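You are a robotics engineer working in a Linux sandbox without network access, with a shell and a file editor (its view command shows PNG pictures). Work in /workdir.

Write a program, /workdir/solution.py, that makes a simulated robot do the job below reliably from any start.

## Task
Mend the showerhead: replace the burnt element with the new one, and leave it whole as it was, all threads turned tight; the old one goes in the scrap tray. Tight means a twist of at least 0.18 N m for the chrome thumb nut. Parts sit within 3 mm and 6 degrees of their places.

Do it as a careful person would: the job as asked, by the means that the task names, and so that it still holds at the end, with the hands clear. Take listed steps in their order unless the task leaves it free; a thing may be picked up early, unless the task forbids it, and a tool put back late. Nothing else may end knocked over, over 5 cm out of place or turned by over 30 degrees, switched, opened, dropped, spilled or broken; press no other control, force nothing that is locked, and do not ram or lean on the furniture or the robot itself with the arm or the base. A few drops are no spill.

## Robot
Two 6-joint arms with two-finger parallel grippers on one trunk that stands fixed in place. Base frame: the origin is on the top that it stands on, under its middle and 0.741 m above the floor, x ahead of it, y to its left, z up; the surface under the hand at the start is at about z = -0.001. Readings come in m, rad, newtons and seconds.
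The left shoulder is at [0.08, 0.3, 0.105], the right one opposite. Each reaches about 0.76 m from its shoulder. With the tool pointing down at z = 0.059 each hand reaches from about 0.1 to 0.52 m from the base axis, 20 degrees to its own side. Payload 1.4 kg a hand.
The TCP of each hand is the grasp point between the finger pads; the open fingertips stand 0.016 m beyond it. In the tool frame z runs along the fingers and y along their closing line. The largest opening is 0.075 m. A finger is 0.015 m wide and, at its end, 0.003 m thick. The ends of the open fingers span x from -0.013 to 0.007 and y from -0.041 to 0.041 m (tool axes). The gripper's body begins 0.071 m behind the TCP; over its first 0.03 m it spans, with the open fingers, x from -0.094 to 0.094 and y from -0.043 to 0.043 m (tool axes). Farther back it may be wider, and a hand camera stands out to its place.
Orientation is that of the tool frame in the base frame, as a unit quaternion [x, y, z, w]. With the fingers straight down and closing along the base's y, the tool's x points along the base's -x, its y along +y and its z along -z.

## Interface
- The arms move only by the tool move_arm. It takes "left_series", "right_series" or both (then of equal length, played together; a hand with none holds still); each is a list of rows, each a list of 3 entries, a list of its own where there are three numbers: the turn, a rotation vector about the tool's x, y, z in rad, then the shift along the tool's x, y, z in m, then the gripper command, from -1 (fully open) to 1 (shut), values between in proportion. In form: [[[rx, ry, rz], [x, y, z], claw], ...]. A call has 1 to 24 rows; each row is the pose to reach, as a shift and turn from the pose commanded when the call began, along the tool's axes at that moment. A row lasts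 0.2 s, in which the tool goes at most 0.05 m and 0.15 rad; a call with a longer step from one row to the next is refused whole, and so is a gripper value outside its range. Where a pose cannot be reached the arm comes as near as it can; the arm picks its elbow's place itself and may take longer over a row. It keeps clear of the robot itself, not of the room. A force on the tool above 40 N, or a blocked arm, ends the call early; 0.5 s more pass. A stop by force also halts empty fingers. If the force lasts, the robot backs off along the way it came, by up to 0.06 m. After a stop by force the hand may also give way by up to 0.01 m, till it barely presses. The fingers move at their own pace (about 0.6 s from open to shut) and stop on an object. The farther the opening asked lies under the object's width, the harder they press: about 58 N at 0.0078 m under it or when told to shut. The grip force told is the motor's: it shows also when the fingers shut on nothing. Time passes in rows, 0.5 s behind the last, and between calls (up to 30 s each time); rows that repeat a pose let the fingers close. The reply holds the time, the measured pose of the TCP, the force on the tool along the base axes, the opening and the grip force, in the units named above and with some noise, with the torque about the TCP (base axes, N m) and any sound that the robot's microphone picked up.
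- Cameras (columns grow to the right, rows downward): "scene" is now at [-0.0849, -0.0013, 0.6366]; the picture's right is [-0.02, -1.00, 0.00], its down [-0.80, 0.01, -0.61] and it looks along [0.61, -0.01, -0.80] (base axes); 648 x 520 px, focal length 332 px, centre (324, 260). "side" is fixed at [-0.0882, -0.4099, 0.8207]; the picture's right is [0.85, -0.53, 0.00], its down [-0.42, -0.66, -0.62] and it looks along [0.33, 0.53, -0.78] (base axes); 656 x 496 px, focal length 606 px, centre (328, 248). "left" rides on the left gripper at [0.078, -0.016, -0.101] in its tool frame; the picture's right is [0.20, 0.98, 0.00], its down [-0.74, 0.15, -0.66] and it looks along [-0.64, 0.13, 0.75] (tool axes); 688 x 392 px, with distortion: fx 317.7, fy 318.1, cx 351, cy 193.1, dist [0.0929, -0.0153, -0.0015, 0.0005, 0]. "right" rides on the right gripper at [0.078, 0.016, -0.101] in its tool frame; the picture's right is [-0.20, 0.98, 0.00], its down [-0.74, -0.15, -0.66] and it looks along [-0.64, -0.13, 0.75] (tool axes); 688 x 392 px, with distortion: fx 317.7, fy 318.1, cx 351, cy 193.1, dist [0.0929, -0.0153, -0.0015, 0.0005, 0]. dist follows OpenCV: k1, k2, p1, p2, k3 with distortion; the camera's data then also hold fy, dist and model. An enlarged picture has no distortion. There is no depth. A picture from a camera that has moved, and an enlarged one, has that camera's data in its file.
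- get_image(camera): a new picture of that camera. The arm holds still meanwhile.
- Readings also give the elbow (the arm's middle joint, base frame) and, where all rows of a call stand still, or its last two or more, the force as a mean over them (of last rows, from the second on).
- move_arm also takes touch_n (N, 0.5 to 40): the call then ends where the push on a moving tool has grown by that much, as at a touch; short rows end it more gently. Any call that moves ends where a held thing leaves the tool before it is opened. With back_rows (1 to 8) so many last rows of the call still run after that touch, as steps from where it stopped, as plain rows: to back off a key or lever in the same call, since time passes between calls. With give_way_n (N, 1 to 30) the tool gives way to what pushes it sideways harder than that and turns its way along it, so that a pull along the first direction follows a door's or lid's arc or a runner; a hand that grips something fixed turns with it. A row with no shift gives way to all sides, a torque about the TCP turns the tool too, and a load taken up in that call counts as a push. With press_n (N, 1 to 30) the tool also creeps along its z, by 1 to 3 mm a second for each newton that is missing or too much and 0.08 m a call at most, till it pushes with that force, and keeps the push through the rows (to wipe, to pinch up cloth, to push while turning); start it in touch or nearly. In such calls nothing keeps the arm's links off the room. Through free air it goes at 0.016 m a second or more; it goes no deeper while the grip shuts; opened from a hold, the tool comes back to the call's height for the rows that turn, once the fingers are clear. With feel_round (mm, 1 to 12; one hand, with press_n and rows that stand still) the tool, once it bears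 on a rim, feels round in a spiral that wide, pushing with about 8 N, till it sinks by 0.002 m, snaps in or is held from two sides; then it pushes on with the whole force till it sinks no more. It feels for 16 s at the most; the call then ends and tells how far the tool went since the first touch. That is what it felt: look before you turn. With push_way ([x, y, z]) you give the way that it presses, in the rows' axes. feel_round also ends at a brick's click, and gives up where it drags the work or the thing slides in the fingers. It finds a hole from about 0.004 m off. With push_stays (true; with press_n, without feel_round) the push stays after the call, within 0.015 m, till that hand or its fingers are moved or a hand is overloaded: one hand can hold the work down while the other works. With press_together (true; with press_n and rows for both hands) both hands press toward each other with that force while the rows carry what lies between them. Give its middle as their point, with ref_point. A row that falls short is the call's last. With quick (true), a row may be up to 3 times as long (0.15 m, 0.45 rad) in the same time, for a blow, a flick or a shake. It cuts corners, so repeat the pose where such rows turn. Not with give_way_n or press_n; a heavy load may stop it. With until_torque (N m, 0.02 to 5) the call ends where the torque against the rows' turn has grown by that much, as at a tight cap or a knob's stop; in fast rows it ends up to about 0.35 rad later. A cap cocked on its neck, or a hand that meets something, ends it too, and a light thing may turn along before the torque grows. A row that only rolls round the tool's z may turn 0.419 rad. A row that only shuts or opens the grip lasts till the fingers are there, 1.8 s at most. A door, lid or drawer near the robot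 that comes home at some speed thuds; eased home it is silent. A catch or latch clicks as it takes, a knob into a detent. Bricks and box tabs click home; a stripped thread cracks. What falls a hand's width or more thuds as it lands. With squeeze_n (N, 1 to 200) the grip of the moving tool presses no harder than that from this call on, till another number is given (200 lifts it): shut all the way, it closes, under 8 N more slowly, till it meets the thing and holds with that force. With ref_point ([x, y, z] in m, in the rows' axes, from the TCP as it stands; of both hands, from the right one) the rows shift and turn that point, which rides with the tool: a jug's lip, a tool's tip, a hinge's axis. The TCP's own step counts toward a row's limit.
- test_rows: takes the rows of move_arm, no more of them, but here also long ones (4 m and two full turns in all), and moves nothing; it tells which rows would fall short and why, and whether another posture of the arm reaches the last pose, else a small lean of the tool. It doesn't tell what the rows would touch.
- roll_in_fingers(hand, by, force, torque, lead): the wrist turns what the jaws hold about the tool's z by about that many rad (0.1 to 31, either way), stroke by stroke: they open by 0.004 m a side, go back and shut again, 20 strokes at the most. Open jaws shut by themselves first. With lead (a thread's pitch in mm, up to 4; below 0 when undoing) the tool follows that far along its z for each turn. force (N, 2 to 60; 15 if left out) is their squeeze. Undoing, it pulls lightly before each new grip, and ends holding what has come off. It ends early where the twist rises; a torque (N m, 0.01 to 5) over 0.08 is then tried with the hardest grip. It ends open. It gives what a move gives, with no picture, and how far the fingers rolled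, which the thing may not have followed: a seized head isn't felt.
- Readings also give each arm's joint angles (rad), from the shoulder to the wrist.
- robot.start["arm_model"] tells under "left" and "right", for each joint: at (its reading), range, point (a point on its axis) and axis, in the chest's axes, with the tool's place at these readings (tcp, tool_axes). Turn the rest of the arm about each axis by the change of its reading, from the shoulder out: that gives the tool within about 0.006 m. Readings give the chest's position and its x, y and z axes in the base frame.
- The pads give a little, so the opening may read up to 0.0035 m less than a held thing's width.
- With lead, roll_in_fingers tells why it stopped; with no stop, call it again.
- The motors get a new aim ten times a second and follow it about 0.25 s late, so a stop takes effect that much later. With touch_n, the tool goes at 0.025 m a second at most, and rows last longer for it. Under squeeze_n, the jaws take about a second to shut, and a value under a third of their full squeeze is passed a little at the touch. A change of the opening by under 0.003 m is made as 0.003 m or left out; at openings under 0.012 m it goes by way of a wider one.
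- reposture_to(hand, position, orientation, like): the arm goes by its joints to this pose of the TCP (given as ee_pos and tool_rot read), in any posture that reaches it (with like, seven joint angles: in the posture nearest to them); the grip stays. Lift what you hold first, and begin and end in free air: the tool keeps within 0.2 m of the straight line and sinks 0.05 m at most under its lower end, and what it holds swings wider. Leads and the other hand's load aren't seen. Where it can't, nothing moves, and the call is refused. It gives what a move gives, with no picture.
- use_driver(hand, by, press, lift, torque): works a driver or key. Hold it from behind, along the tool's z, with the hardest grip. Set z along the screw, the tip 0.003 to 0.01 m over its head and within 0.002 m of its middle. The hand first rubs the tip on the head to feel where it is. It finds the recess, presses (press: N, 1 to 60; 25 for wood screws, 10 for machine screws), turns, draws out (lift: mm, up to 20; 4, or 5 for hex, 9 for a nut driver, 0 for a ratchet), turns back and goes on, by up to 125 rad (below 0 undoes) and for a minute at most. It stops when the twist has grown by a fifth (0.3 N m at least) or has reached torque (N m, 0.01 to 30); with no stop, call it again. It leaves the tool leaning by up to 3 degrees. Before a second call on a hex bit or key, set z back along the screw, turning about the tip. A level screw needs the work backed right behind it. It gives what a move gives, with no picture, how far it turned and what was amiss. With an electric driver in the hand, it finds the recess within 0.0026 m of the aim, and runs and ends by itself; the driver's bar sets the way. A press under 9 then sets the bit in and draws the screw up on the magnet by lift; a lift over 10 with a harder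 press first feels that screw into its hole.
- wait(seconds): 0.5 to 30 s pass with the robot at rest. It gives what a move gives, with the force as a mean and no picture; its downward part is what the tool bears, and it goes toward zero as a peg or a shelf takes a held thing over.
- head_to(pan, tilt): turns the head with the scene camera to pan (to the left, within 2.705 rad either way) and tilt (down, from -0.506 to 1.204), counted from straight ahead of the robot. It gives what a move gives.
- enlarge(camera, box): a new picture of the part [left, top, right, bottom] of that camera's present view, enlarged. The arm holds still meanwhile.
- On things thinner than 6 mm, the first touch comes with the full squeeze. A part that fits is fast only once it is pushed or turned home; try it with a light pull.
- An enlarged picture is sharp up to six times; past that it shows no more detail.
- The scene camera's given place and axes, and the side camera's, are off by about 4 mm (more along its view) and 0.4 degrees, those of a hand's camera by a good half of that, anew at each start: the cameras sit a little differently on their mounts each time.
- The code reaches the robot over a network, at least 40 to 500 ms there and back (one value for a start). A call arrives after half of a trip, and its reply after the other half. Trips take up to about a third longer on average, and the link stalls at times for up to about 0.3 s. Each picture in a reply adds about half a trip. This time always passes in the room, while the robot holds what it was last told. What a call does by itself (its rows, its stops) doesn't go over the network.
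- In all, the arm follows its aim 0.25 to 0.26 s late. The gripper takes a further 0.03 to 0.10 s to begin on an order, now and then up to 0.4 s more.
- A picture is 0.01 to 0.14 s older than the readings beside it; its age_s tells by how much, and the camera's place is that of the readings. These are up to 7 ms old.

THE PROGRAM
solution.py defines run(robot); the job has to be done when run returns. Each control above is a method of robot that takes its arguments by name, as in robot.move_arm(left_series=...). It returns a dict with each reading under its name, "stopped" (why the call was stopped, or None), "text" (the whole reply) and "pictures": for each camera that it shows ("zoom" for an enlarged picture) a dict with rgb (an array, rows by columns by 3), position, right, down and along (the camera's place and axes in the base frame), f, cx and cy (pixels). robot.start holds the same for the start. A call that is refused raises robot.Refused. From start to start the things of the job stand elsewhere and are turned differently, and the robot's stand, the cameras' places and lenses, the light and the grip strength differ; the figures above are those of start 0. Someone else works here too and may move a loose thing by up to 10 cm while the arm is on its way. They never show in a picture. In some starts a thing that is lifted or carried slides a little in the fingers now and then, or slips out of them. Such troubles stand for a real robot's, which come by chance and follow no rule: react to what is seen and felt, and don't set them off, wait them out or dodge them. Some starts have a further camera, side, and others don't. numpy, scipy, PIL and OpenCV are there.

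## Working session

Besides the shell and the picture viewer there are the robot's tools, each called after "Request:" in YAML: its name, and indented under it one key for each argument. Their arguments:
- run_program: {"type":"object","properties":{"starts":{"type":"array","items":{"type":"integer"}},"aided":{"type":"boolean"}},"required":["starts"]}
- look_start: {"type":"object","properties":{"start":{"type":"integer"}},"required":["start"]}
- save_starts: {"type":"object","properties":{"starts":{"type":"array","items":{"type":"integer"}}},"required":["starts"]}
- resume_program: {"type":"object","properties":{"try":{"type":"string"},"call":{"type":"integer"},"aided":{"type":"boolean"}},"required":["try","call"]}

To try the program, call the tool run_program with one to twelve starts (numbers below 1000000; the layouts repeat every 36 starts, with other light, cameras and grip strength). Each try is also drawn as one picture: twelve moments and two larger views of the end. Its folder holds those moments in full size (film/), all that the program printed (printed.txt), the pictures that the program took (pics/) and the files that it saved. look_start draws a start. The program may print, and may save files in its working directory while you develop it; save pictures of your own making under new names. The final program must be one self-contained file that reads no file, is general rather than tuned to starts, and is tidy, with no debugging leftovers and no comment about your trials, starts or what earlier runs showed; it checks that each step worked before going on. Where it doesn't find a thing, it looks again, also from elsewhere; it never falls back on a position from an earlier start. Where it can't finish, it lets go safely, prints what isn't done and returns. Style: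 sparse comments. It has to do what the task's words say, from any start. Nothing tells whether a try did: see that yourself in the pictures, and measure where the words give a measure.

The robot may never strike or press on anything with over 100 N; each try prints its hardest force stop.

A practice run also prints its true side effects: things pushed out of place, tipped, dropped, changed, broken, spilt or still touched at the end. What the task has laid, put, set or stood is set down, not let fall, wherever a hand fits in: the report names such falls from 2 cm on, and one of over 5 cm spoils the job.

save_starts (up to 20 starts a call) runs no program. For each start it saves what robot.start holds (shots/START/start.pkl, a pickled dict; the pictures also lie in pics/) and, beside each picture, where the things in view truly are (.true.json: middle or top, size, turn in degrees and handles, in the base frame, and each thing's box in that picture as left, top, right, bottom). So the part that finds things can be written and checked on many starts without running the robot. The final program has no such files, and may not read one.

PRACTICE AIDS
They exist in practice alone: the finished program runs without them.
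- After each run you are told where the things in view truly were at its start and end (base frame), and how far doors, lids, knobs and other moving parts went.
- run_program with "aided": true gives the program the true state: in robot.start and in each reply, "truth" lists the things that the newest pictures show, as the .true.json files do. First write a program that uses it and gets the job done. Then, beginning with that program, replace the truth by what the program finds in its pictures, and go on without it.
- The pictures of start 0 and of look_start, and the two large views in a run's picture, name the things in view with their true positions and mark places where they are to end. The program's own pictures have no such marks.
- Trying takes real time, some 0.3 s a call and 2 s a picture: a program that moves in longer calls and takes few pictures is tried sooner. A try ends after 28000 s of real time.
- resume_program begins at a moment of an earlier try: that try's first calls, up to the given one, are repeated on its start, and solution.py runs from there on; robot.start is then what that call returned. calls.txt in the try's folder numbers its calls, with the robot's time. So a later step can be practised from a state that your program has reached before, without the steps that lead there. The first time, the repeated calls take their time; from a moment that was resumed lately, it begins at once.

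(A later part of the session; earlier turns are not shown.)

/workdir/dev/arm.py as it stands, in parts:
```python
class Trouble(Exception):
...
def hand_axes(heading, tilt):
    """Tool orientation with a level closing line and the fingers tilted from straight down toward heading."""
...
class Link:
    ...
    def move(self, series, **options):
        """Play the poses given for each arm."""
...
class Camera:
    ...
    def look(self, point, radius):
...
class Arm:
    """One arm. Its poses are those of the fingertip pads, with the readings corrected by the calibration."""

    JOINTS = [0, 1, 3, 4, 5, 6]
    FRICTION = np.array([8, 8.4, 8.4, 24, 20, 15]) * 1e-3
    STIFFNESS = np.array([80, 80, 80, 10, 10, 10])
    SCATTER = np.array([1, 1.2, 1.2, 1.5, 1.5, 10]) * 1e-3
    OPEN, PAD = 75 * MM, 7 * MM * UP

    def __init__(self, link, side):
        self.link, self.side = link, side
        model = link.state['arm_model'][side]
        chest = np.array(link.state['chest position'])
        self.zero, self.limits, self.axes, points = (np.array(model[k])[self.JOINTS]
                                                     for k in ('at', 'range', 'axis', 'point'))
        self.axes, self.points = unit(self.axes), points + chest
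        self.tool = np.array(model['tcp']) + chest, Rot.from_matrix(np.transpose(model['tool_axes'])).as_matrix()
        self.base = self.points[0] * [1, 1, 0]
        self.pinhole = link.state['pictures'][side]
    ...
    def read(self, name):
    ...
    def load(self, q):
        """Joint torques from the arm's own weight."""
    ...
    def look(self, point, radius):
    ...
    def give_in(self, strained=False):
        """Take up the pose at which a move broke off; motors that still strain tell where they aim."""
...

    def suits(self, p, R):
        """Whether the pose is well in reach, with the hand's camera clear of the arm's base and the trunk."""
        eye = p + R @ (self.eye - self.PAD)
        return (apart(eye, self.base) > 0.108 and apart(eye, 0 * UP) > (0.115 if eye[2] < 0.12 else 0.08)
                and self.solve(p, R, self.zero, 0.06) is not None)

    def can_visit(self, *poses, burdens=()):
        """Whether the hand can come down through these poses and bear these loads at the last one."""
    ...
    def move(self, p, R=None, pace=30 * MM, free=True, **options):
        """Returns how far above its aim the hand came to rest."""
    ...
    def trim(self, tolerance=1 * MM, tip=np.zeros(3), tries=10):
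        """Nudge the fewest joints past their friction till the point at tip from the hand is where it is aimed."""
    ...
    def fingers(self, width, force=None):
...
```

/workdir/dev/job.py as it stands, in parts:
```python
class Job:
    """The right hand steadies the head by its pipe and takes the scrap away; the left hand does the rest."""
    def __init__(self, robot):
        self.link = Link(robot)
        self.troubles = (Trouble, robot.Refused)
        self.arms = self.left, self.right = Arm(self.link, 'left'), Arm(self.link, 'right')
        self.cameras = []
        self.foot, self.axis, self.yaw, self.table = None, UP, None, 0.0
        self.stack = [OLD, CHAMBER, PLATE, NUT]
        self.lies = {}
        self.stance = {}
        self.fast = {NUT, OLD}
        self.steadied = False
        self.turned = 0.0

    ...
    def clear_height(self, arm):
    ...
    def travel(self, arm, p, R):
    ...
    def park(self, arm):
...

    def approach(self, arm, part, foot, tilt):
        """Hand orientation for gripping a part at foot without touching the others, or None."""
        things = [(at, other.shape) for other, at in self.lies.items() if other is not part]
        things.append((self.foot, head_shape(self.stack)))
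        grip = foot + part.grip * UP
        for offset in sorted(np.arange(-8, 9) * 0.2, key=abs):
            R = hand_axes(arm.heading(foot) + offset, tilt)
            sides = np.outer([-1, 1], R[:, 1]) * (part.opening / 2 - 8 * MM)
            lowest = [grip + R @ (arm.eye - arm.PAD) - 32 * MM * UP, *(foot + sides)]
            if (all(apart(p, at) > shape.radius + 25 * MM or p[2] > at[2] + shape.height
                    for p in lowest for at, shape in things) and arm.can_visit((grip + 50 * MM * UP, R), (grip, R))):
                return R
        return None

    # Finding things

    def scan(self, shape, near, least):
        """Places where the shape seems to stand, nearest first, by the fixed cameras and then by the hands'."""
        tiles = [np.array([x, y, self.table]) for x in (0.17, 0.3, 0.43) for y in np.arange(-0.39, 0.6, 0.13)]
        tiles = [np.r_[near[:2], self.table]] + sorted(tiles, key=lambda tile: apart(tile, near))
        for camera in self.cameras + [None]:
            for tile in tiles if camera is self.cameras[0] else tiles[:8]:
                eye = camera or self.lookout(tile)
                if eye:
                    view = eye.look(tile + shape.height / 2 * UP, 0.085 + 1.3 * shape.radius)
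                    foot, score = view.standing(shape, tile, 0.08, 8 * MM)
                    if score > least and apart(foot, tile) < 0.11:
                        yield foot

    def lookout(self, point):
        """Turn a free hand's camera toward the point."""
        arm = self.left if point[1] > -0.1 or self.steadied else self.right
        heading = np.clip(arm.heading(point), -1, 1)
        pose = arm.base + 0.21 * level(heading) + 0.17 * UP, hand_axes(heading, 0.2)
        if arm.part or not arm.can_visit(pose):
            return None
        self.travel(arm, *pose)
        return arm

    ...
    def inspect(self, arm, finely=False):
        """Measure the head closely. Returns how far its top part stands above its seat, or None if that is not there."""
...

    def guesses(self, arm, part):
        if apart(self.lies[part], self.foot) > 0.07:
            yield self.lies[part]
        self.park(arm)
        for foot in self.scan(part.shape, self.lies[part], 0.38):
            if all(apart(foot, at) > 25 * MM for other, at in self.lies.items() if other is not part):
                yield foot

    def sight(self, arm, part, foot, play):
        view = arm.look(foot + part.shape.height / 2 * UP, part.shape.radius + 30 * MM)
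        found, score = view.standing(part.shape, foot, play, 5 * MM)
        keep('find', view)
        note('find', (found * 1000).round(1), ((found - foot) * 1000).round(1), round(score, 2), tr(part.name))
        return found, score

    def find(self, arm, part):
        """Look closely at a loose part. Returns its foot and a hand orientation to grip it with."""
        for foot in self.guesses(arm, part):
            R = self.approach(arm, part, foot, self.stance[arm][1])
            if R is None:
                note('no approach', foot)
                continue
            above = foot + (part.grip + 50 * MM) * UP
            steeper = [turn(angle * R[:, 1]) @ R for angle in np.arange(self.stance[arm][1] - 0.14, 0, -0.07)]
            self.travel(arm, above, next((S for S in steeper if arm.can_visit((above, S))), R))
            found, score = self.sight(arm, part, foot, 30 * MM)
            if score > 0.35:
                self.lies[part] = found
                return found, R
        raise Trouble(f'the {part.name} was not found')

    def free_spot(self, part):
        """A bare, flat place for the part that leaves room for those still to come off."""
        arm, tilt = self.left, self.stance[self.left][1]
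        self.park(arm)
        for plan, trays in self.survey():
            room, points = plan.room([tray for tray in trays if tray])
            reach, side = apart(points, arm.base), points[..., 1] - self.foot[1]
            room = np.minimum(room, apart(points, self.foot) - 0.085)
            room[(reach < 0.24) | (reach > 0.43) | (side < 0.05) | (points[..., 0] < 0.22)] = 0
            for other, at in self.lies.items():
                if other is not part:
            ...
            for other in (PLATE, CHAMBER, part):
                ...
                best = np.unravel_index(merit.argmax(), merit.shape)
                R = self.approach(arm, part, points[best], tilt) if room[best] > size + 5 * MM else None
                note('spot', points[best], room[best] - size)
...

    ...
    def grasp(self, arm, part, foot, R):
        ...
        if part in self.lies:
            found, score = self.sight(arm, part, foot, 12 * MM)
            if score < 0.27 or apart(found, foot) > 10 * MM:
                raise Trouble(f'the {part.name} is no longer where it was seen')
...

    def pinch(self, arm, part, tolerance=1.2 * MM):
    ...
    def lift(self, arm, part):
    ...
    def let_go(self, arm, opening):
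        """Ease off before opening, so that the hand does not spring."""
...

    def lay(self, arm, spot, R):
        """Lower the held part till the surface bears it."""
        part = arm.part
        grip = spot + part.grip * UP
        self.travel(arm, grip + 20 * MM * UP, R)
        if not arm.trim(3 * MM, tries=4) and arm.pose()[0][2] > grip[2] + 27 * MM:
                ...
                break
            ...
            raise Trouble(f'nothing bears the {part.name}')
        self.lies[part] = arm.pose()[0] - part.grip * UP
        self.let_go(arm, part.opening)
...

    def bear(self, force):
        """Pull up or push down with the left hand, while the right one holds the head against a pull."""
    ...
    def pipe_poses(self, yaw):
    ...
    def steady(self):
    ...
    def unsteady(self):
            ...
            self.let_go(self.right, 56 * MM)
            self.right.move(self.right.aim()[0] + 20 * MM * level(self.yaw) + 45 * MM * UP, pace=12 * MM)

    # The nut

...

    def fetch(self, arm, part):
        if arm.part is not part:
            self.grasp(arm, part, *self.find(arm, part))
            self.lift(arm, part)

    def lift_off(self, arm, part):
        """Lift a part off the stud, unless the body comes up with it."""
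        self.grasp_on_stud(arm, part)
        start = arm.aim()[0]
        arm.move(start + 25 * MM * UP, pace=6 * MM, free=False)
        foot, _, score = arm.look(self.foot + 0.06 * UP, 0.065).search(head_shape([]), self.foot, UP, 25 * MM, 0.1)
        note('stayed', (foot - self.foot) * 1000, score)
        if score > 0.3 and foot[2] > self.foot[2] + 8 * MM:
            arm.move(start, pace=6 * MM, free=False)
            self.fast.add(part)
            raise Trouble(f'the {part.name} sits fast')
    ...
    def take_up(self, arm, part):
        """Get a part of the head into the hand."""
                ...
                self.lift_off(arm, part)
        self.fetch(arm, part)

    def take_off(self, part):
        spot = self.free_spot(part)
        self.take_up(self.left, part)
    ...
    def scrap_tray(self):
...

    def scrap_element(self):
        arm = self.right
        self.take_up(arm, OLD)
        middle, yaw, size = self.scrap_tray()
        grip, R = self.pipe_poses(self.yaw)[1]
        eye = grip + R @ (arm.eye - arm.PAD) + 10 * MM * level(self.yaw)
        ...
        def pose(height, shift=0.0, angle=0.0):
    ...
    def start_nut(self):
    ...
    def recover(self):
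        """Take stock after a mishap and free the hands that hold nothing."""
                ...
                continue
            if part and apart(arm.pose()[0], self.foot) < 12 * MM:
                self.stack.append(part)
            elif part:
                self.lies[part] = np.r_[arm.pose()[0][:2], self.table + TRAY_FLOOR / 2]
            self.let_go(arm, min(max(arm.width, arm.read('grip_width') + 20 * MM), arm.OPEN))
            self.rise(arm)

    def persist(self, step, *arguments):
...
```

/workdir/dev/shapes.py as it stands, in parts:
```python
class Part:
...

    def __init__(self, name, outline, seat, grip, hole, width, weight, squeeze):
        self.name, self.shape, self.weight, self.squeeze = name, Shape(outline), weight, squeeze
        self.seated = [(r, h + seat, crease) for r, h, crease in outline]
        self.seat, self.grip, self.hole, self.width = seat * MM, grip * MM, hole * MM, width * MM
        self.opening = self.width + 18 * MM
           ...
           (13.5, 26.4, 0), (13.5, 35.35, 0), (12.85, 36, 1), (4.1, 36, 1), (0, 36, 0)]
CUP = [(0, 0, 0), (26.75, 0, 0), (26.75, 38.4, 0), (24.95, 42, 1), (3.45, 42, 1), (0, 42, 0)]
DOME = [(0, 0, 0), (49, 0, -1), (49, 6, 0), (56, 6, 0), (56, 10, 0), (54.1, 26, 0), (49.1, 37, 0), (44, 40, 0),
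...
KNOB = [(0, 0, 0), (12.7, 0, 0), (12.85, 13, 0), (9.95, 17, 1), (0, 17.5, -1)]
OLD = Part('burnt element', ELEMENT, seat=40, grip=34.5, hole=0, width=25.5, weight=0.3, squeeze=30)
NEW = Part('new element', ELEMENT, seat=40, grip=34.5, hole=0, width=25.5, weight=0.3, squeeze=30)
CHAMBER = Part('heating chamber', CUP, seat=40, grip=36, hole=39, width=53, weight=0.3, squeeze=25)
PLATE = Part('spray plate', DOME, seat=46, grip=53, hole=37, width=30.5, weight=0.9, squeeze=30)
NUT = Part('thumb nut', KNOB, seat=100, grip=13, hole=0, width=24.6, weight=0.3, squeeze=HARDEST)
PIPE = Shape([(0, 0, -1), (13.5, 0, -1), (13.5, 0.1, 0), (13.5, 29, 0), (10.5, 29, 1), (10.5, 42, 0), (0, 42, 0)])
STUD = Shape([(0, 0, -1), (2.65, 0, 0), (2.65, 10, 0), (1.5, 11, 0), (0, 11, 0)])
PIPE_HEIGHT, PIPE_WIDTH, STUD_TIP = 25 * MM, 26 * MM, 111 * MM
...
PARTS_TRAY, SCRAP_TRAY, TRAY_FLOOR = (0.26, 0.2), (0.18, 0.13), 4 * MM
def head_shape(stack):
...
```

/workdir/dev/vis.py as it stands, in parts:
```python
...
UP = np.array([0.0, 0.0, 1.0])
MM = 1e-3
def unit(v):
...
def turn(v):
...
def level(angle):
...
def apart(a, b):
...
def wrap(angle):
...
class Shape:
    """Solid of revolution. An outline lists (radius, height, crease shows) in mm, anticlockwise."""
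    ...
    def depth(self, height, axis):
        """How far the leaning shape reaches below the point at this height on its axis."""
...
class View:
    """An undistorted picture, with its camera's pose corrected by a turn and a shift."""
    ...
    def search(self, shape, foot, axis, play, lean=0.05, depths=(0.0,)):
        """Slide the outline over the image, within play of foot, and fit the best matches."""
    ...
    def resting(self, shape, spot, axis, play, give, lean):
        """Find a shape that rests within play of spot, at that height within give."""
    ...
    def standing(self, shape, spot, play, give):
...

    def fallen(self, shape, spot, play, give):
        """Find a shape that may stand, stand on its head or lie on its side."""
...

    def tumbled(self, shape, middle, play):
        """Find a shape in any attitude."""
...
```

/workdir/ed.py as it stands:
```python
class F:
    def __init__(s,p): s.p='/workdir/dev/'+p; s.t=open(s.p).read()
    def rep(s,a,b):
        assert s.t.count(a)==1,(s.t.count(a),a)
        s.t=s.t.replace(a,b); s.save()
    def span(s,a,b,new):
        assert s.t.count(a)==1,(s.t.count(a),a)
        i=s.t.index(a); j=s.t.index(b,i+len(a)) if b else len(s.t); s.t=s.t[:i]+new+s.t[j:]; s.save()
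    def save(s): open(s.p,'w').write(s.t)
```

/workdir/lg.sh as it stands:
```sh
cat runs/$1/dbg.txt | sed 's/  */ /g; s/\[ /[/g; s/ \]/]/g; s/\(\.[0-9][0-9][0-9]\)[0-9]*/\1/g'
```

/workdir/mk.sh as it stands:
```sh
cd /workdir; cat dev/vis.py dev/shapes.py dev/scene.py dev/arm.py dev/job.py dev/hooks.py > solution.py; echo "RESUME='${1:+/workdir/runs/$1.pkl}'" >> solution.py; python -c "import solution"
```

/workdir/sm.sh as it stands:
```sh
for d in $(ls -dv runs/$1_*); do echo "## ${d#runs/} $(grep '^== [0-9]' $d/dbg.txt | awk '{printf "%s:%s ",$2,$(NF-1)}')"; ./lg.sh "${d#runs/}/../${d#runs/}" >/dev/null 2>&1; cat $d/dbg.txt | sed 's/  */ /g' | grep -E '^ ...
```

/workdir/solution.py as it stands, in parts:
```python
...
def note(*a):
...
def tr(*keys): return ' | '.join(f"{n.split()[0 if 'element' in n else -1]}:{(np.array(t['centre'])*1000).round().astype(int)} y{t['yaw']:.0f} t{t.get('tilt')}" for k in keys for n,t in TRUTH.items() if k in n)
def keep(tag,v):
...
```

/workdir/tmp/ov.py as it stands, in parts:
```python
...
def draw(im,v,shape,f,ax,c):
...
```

```bash
cd /workdir && python - <<'E'
from ed import F
f=F('arm.py')
f.rep("""    OPEN, PAD = 75 * MM, 7 * MM * UP
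""","""    OPEN, PAD = 75 * MM, 7 * MM * UP
    BLADE = np.array([(6.3, 8), (-4.5, 8), (-22, -11), (-41, -31), (-60, -52), (-95, -62), (-97, -78),
                      (6.3, -78), (6.3, -58), (6.3, -36), (6.3, -14), (-30, -55)]) * MM
""")
f.rep("""    def suits(self, p, R):""","""    def hull(self, p, R, opening):
        \"\"\"Points on the fingers and round the camera.\"\"\"
        x, z = self.BLADE.T
        outer = opening / 2 + np.minimum(5.4 * MM - 0.3 * z, 23 * MM)
        camera = self.eye - self.PAD + list(itertools.product((-17 * MM, 17 * MM), repeat=3))
        return p + np.vstack([np.c_[x, outer, z], np.c_[x, -outer, z], camera]) @ R.T

    def suits(self, p, R):""")
f=F('shapes.py')
f.rep("STUD = Shape(","POST = Shape([(0, 0, 0), (14, 0, 0), (14, 39, 0), (0, 39, 0)])\nSTUD = Shape(")
f.rep("""CUP = [(0, 0, 0), (26.75, 0, 0), (26.75, 38.4, 0), (24.95, 42, 1), (3.45, 42, 1), (0, 42, 0)]""","""CUP = [(24.2, 0, 1), (26.75, 0, 1), (26.75, 38.4, 0), (24.95, 42, 1), (3.45, 42, 1), (0, 42, 0), (0, 39, -1),
       (24.2, 39, -1)]""")
f=F('job.py')
f.span("    def approach(self, arm","    # Finding things",'''    def obstacles(self, part):
        things = [(at, other.shape) for other, at in self.lies.items() if other is not part]
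        return things + [(self.foot + out * level(self.yaw), POST) for out in (0.07, 0.085, 0.1)] + [
            (self.foot, head_shape(self.stack))]

    def approach(self, arm, part, foot):
        """Hand orientation for gripping an upright part at foot without touching the others, or None."""
        things, grip = self.obstacles(part), foot + part.grip * UP
        for offset in sorted(np.arange(-8, 9) * 0.2, key=abs):
            R = hand_axes(arm.heading(foot) + offset, self.stance[arm][1])
            hull = arm.hull(grip, R, part.opening)
            if (all(shape.gap(hull - at) > 14 * MM for at, shape in things)
                    and arm.can_visit((grip + 50 * MM * UP, R), (grip, R))):
                return R
        return None

''')
f.rep("def scan(self, shape, near, least):","def scan(self, shape, near, least, upright=True):")
f.rep("""                    foot, score = view.standing(shape, tile, 0.08, 8 * MM)
                    if score > least and apart(foot, tile) < 0.11:
                        yield foot
""","""                    spot, _, _, score = view.placed(shape, tile, 0.08, 8 * MM, upright)
                    if score > least and apart(spot, tile) < 0.11:
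                        yield spot
""")
f.span("    def guesses(self","    def free_spot(",'''    def guesses(self, arm, part):
        last = self.lies[part]
        if apart(last, self.foot) > 0.07:
            yield last
        self.unsteady()
        self.park(arm)
        for upright in (False,) if part in self.dropped else (True, False):
            for spot in self.scan(part.shape, last, 0.38, upright):
                if all(apart(spot, at) > shape.radius for at, shape in self.obstacles(part)):
                    yield spot

    def sight(self, arm, part, spot, play, upright):
        view = arm.look(spot + part.shape.height / 2 * UP, part.shape.radius + 30 * MM)
        found = view.placed(part.shape, spot, play, 5 * MM, upright)
        keep('find', view)
        note('find', (found[0] * 1000).round(1), ((found[0] - spot) * 1000).round(1), found[2].round(2), round(found[3], 2), tr(part.name))
        return found

    def find(self, arm, part):
        """Look closely at a loose part. Returns its foot and axis."""
        if apart(self.lies[part], self.foot) < 0.07:
            self.inspect(arm)
            view = arm.look(self.foot + 0.08 * UP, 0.08)
            foot, axis, score = view.tumbled(part.shape, self.foot + 0.08 * UP, 50 * MM)
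            keep('perch', view)
            note('perch', (foot * 1000).round(1), axis.round(2), round(score, 2), tr(part.name))
            if score > 0.45:
                return foot, axis
        for guess in self.guesses(arm, part):
            R, above = self.approach(arm, part, guess), guess + (part.grip + 50 * MM) * UP
            if R is None:
                R, above[2] = hand_axes(arm.heading(guess), 0.35), self.clear_height(arm)
            tilts = np.arccos(-R[2, 2]) - np.arange(0.14, 0.7, 0.07)
            R = next((S for S in turn(np.outer(tilts, R[:, 1])) @ R if arm.can_visit((above, S))), None)
            if R is None:
                note('no approach', guess)
                continue
            self.travel(arm, above, R)
            spot, foot, axis, score = self.sight(arm, part, guess, 30 * MM, part not in self.dropped)
            if score < 0.4 and part not in self.dropped:
                spot, foot, axis, score = self.sight(arm, part, guess, 30 * MM, False)
            if score > (0.35 if axis[2] > 0.9 else 0.42):
                self.lies[part] = spot
                return foot, axis
        raise Trouble(f'the {part.name} was not found')

''')
f.rep("arm, tilt = self.left, self.stance[self.left][1]\n        self.park(arm)\n        for plan","arm = self.left\n        self.park(arm)\n        for plan")
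f.rep("self.approach(arm, part, points[best], tilt)","self.approach(arm, part, points[best])")
f.rep("""            found, score = self.sight(arm, part, foot, 12 * MM)
""","""            found, _, _, score = self.sight(arm, part, foot, 12 * MM, True)
""")
f.rep("""    def lay(self, arm, spot, R):
        \"\"\"Lower the held part till the surface bears it.\"\"\"
        part = arm.part
        grip = spot + part.grip * UP
""","""    def lay(self, arm, spot, R, offset=None):
        \"\"\"Lower the held part till the surface bears it. The offset leads from its spot to the grip.\"\"\"
        part = arm.part
        offset = part.grip * UP if offset is None else offset
        grip = spot + offset
""")
f.rep("self.lies[part] = arm.pose()[0] - part.grip * UP","self.lies[part] = arm.pose()[0] - offset")
f.rep("""    def bear(self, force):""",'''    def regrips(self, arm, part, foot, axis, spot):
        """Ways to grip a fallen part and to set it down nearer to upright: cost, pose to take it, pose to leave it."""
        things, lean = self.obstacles(part), np.arccos(axis[2])
        height = part.grip if lean < 1 or part is PLATE else part.waist
        ground = min(self.lies[part][2], foot[2] - part.shape.depth(0, axis))

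        def cost(p, R, ground):
            hull = arm.hull(p, R, part.opening)
            gap = min(hull[:, 2].min() - ground + 7 * MM, *(shape.gap(hull - at) for at, shape in things))
            away = wrap(np.arctan2(-R[0, 1], R[1, 1]) - arm.heading(p))
            return 0.1 * away ** 2 + abs(R[2, 1]) - 40 * min(gap, 12 * MM) if gap > 5 * MM else np.inf

        for heading, tilt in itertools.product(np.arange(-1.9, 2, 0.19), np.arange(-0.7, 0.9, 0.1)):
            R = hand_axes(arm.heading(foot) + heading, tilt)
            skew = np.arcsin(R[:, 1] @ axis)
            take = foot + height * axis, turn(skew * unit(np.cross(axis, R[:, 1]))) @ R
            first = cost(*take, ground) if abs(skew) < 0.15 else np.inf
            if first == np.inf:
                continue
            pivot = unit(np.cross(axis, UP)) if lean < 2.7 else take[1][:, 1]
            for angle in lean - np.arange(0, min(lean, 0.5), 0.15) if lean < 2 else (-1.45, -1.3, 1.3, 1.45):
                spin = turn(angle * pivot)
                for swing in arm.heading(spot) - arm.heading(foot) - heading + np.arange(-1.5, 1.6, 0.5):
                    after, R = turn(swing * UP) @ spin @ axis, turn(swing * UP) @ spin @ take[1]
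                    p = spot + part.shape.depth(height, after) * UP + (height - part.shape.height / 2) * after * [1, 1, 0]
                    yield first + cost(p, R, spot[2]) - 0.7 * abs(angle), take, (p, R)

    def set_up(self, arm, part, foot, axis):
        """Move a part that cannot be gripped as it lies to a free place, turning it toward upright."""
        spot = (self.scrap_spot() if part is OLD else self.free_spot(part))[0]
        suits = functools.cache(lambda *pose: arm.suits(np.array(pose[:3]), np.reshape(pose[3:], (3, 3))))
        for cost, *poses in sorted(self.regrips(arm, part, foot, axis, spot), key=lambda way: way[0]):
            if (cost < np.inf and all(suits(*p, *R.flat) for p, R in poses)
                    and all(arm.can_visit((p + 45 * MM * UP, R), (p, R)) for p, R in poses)):
                break
        else:
            raise Trouble(f'the fallen {part.name} cannot be gripped')
        (grip, R), (leave, S) = poses
        note('regrip', round(cost, 2), grip * 1000, R[:, 1].round(2), R[:, 2].round(2), S[:, 1].round(2), S[:, 2].round(2), (S @ R.T @ axis).round(2))
        arm.fingers(part.opening)
        self.travel(arm, grip + 45 * MM * UP, R)
        arm.trim(2 * MM)
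        arm.move(grip, R, 6 * MM)
        self.pinch(arm, part)
        self.lift(arm, part)
        self.lay(arm, spot, S, leave - spot)

    def bear(self, force):''')
f.span("    def fetch(self, arm, part):","    def lift_off(",'''    def fetch(self, arm, part):
        for _ in range(6):
            if arm.part is part:
                return
            foot, axis = self.find(arm, part)
            R = self.approach(arm, part, foot) if axis[2] > 0.99 and foot[2] < self.table + 20 * MM else None
            if R is None:
                self.dropped.add(part)
                self.set_up(arm, part, foot, axis)
            else:
                self.grasp(arm, part, foot, R)
                self.lift(arm, part)
        raise Trouble(f'the {part.name} cannot be set upright')

''')
f.span("    def scrap_element(self):","        middle, yaw, size = self.scrap_tray()\n        foot, score",'''    def scrap_spot(self):
        """A place in the scrap tray, clear of where the right hand's camera comes while it holds the pipe."""
        arm = self.right
        middle, yaw, _ = self.scrap_tray()
        grip, R = self.pipe_poses(self.yaw)[1]
        eye = grip + R @ (arm.eye - arm.PAD) + 10 * MM * level(self.yaw)
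        spots = [middle + turn(yaw * UP) @ [x, y, TRAY_FLOOR] for x in np.arange(-4, 5) * 0.01 for y in (-0.015, 0, 0.015)]
        spots.sort(key=lambda spot: apart(spot, middle) - 5 * min(apart(spot, eye), 0.065)
                   - 2 * min(apart(spot, arm.base), 0.22))
        for spot in spots:
            R = self.approach(arm, OLD, spot)
            if R is not None:
                return spot, R
        raise Trouble('the scrap tray is out of reach')

    def scrap_element(self):
        self.take_up(self.right, OLD)
        spot, R = self.scrap_spot()
        self.lay(self.right, spot, R)
''')
f.rep("self.fast = {NUT, OLD}\n","self.fast, self.dropped = {NUT, OLD}, set()\n")
f.span("            if part and apart(arm.pose()[0], self.foot) < 12 * MM:","            self.let_go(arm, min(max","""            if part:
                self.dropped.add(part)
                self.lies[part] = np.r_[arm.pose()[0][:2], self.table + TRAY_FLOOR / 2]
""")
f.rep("""            self.fetch(arm, part)
            if part is NUT:
                self.start_nut()""","""            self.fetch(arm, part)
            if part is NUT:
                self.steady()
                self.start_nut()""")
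f=F('shapes.py')
f.rep("seat, grip, hole, width, weight, squeeze):","seat, grip, waist, hole, width, weight, squeeze):")
f.rep("self.seat, self.grip, self.hole, self.width = seat * MM, grip * MM, hole * MM, width * MM","self.seat, self.grip, self.waist, self.hole, self.width = np.array([seat, grip, waist, hole, width]) * MM")
f.t=f.t.replace("grip=34.5,","grip=34.5, waist=29,").replace("grip=36,","grip=36, waist=24,").replace("grip=53,","grip=53, waist=53,").replace("grip=13,","grip=13, waist=7,"); f.save()
F('job.py').rep("part.grip if lean < 1 or part is PLATE else","part.grip if lean < 1 else")
f=F('vis.py')
f.span("    def fallen(self","    def tumbled(",'''    def placed(self, shape, spot, play, give, upright):
        """Find a shape that stands or, unless upright, may have fallen over. Returns its spot, foot, axis and score."""
        attitudes = [(UP, 0.01), (-UP, 0.01)] + [(level(angle), 0.1) for angle in np.radians(np.arange(0, 360, 30))]
        foot, axis, score = max((self.resting(shape, spot, axis, play, give, lean)
                                 for axis, lean in attitudes[:1 if upright else None]), key=lambda r: r[2])
        return foot + shape.height / 2 * axis - shape.depth(shape.height / 2, axis) * UP, foot, axis, score

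''')
E
cat > dev/x1.py <<'E'

def probe(self):
    L=self.left; self.fast,self.dropped={OLD},set(); L.part=CHAMBER; self.stack.remove(CHAMBER); L.width=0; L.give_in(); NCALL[0]=338
    self.recover(); self.persist(self.take_off,CHAMBER)
Job.steps=lambda self:[0]*5+[('probe',lambda:probe(self)),('end',lambda:0)]
_p=Job.persist
Job.persist=lambda s,f,*a: f() if not a else _p(s,f,*a)
E
./mk.sh 034_start13/c5 && cat dev/x1.py >> solution.py
```

```text
(no output)
```

Request:
resume_program:
  try: "034_start13"
  call: 338
  aided: true

```text
start 13: the program ran to its end; ended at 896 s after 202 calls; force stops 0; side effects: none; picture: runs/037_start13/film.png
truly, at the start (base frame, m): shower head body middle [0.305, 0.09, 0.047], turned -71.0 degrees; pale blue spray plate middle [0.296, 0.117, 0.064], turned -71.0 degrees; new element middle [0.247, 0.39, 0.013], turned 99.0 degrees; chrome thumb nut middle [0.296, 0.117, 0.1], turned -71.0 degrees; scrap tray inside top [0.288, -0.125, -0.005], turned -100.0 degrees; shower parts tray middle [0.311, 0.375, -0.002], turned -89.0 degrees; scrap tray middle [0.288, -0.125, -0.002], turned -100.0 degrees; shower head leaflet middle [0.542, 0.046, 0.124], turned -87.0 degrees
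truly, at the end (base frame, m): shower head body middle [0.3, 0.088, 0.047], turned -85.0 degrees; grey heating chamber middle [0.297, 0.11, 0.076], turned -105.0 degrees; pale blue spray plate middle [0.355, 0.365, 0.022], turned -77.0 degrees; new element middle [0.247, 0.391, 0.013], turned 99.0 degrees; chrome thumb nut middle [0.499, 0.332, 0.0], turned -103.0 degrees; burnt element middle [0.298, 0.116, 0.05], turned -85.0 degrees; scrap tray inside top [0.288, -0.125, -0.005], turned -100.0 degrees; scrap tray middle [0.288, -0.125, -0.002], turned -100.0 degrees; shower head leaflet middle [0.542, 0.046, 0.124], turned -87.0 degrees; shower parts tray middle [0.311, 0.375, -0.002], turned -89.0 degrees
```

```bash
cd /workdir; ./lg.sh 037_start13 | grep -v "^ down" | sed 's/) body:.*//' | cut -c1-170 | head -40
```

```text
== 5 probe 314 577.6
spot [0.354 0.542 -0.008] 0.031
inspect [287.9 111.1 -7.5] [0.1 0.2] 0.45 heating chamber 6.0 0.12 chamber:[297 110 76] y-105 t38
inspect [288.6 112. -7.7] [0.1 0.2] 0.43 burnt element -0.4 0.15 burnt:[298 116 50] y-85 t0
perch [305.9 136.5 122.8] [0.07 -1. -0.01] 0.46 chamber:[297 110 76] y-105 t38
spot [0.354 0.542 -0.008] 0.031
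TROUBLE 358 take_off Trouble('the fallen heating chamber cannot be gripped'
spot [0.354 0.542 -0.008] 0.030
inspect [288.1 111.1 -7.6] [0.1 0.2] 0.44 heating chamber 5.6 0.11 chamber:[297 110 76] y-105 t38
inspect [287.8 110.7 -7.5] [0. 0.2] 0.42 burnt element 6.0 0.16 burnt:[298 116 50] y-85 t0
perch [289.5 117.2 60.5] [-0.12 -0.6 0.79] 0.71 chamber:[297 110 76] y-105 t38
spot [0.357 0.542 -0.008] 0.030
regrip -1.28 [285.244 95.714 89.007] [0.97 -0.22 -0.02] [-0.09 -0.28 -0.96] [-0.64 0.77 0.] [0.63 0.52 -0.58] [-0. -0. 1.]
SHORT [('left hand out of reach, approached as far as the arm can', 'row 7 (row 7: the arm would meet the other arm; short by 0.005 m and 0.0 rad)')]
TROUBLE 399 take_off Trouble('a move fell short'
spot [0.351 0.542 -0.008] 0.030
inspect [288.6 112.1 -7.9] [0.1 0.3] 0.42 heating chamber 6.0 0.12 chamber:[297 110 76] y-105 t38
inspect [287.5 111.1 -7.8] [0.1 0.2] 0.39 burnt element -0.4 0.16 burnt:[298 116 50] y-85 t0
perch [289.2 117.4 60.1] [-0.12 -0.6 0.79] 0.71 chamber:[297 110 76] y-105 t38
spot [0.357 0.542 -0.008] 0.030
regrip -1.28 [284.978 95.809 88.656] [0.97 -0.22 -0.02] [-0.09 -0.28 -0.96] [-0.64 0.77 0.] [0.63 0.52 -0.58] [-0. -0. 1.]
SHORT [('left hand out of reach, approached as far as the arm can', 'row 8 (row 8: the arm would meet the other arm; short by 0.005 m and 0.0 rad)')]
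TROUBLE 434 take_off Trouble('a move fell short'
spot [0.354 0.542 -0.008] 0.030
inspect [288.2 111.2 -7.7] [0.1 0.3] 0.43 heating chamber 6.1 0.12 chamber:[297 110 76] y-105 t38
inspect [287.6 110.7 -7.9] [0.1 0.2] 0.41 burnt element -0.3 0.16 burnt:[298 116 50] y-85 t0
perch [289.3 117.2 60.1] [-0.12 -0.6 0.79] 0.71 chamber:[297 110 76] y-105 t38
spot [0.357 0.542 -0.008] 0.030
regrip -1.29 [284.985 95.664 88.626] [0.97 -0.22 -0.02] [-0.09 -0.28 -0.96] [-0.64 0.77 -0.] [0.63 0.52 -0.58] [0. 0. 1.]
SHORT [('left hand out of reach, approached as far as the arm can', 'row 8 (row 8: the arm would meet the other arm; short by 0.006 m and 0.0 rad)')]
TROUBLE 469 take_off Trouble('a move fell short'
spot [0.357 0.542 -0.008] 0.030
inspect [288.3 111.4 -7.6] [0.1 0.2] 0.45 heating chamber 5.2 0.12 chamber:[297 110 76] y-105 t38
inspect [288.4 111.6 -7.8] [0.1 0.2] 0.42 burnt element -0.7 0.14 burnt:[298 116 50] y-85 t0
perch [290. 118. 60.2] [-0.12 -0.6 0.79] 0.71 chamber:[297 110 76] y-105 t38
spot [0.354 0.542 -0.008] 0.031
regrip -1.29 [285.716 96.407 88.704] [0.98 -0.22 -0.02] [-0.09 -0.28 -0.96] [-0.64 0.77 0.] [0.63 0.52 -0.58] [-0. -0. 1.]
SHORT [('left hand out of reach, approached as far as the arm can', 'row 8 (row 8: the arm would meet the other arm; short by 0.006 m and 0.0 rad)')]
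TROUBLE 505 take_off Trouble('a move fell short'
spot [0.354 0.542 -0.008] 0.030
```

```bash
cd /workdir && python - <<'E'
from ed import F
f=F('job.py')
f.rep("""+ 45 * MM * UP, pace=12 * MM)
""","""+ 45 * MM * UP, pace=12 * MM)
            self.park(self.right)
""")
E
cat > tmp/n6.py <<'E'
exec(open('/workdir/tmp/ov.py').read())
ims=[]; S=CHAMBER.shape
for tag,p,T in pickle.load(open('runs/037_start13/views.pkl','rb')):
    if 'perch' not in tag: continue
    v=View(p); m=np.array([.288,.111,.072]); play=.05
    axes=[np.sqrt(1-z*z)*level(2.4*i)+z*UP for i,z in enumerate(np.linspace(.99,-.99,70))]
    R=sorted((v.search(S,m-S.height/2*a,a,play,.2,np.arange(-3,4)*play/4) for a in axes),key=lambda r:-r[2])[:6]
    R2=[v.search(S,f,a,.015,.2,(-.01,0,.01)) for f,a,s in R]
    print(tag,np.array([r[2] for r in R]),np.array([r[2] for r in R2]),[ (r[1]*10).round().astype(int).tolist() for r in R2])
    im=v.rgb[...,::-1].copy(); draw(im,v,S,*R[0][:2],(0,0,255)); ims.append(im[::-1,::-1])
cv2.imwrite('tmp/a.png',np.hstack(ims[:2]))
E
./mk.sh; python tmp/n6.py
```

```text
perch 353 [0.68 0.43 0.39 0.37 0.33 0.32] [0.68 0.52 0.68 0.41 0.34 0.32] [[-1, -6, 8], [0, -10, -1], [-1, -6, 8], [3, 7, 6], [-6, -6, -5], [-10, 3, 1]]
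perch 372 [0.71 0.36 0.35 0.32 0.32 0.32] [0.71 0.39 0.38 0.62 0.32 0.31] [[-1, -6, 8], [-6, -1, -8], [3, 7, 6], [0, -10, 0], [-10, 2, 1], [3, -1, -10]]
perch 417 [0.71 0.51 0.45 0.44 0.4  0.36] [0.71 0.68 0.71 0.45 0.58 0.36] [[-1, -6, 8], [1, 10, -1], [-1, -6, 8], [-7, 0, -8], [1, -10, -1], [4, -3, -8]]
perch 451 [0.71 0.71 0.71 0.54 0.42 0.33] [0.71 0.71 0.71 0.6  0.44 0.33] [[-1, -6, 8], [-1, -6, 8], [-1, -6, 8], [-1, -10, 0], [-5, 0, -9], [3, 0, -9]]
perch 486 [0.71 0.71 0.48 0.38 0.33 0.33] [0.71 0.71 0.61 0.37 0.37 0.34] [[-1, -6, 8], [-1, -6, 8], [-1, -10, 0], [3, 7, 6], [-6, -2, 8], [0, -1, 10]]
perch 522 [0.7  0.7  0.58 0.43 0.36 0.34] [0.7  0.7  0.6  0.44 0.4  0.34] [[-1, -6, 8], [-1, -6, 8], [-1, -10, 0], [-7, -1, -7], [3, 7, 6], [3, 0, -9]]
```

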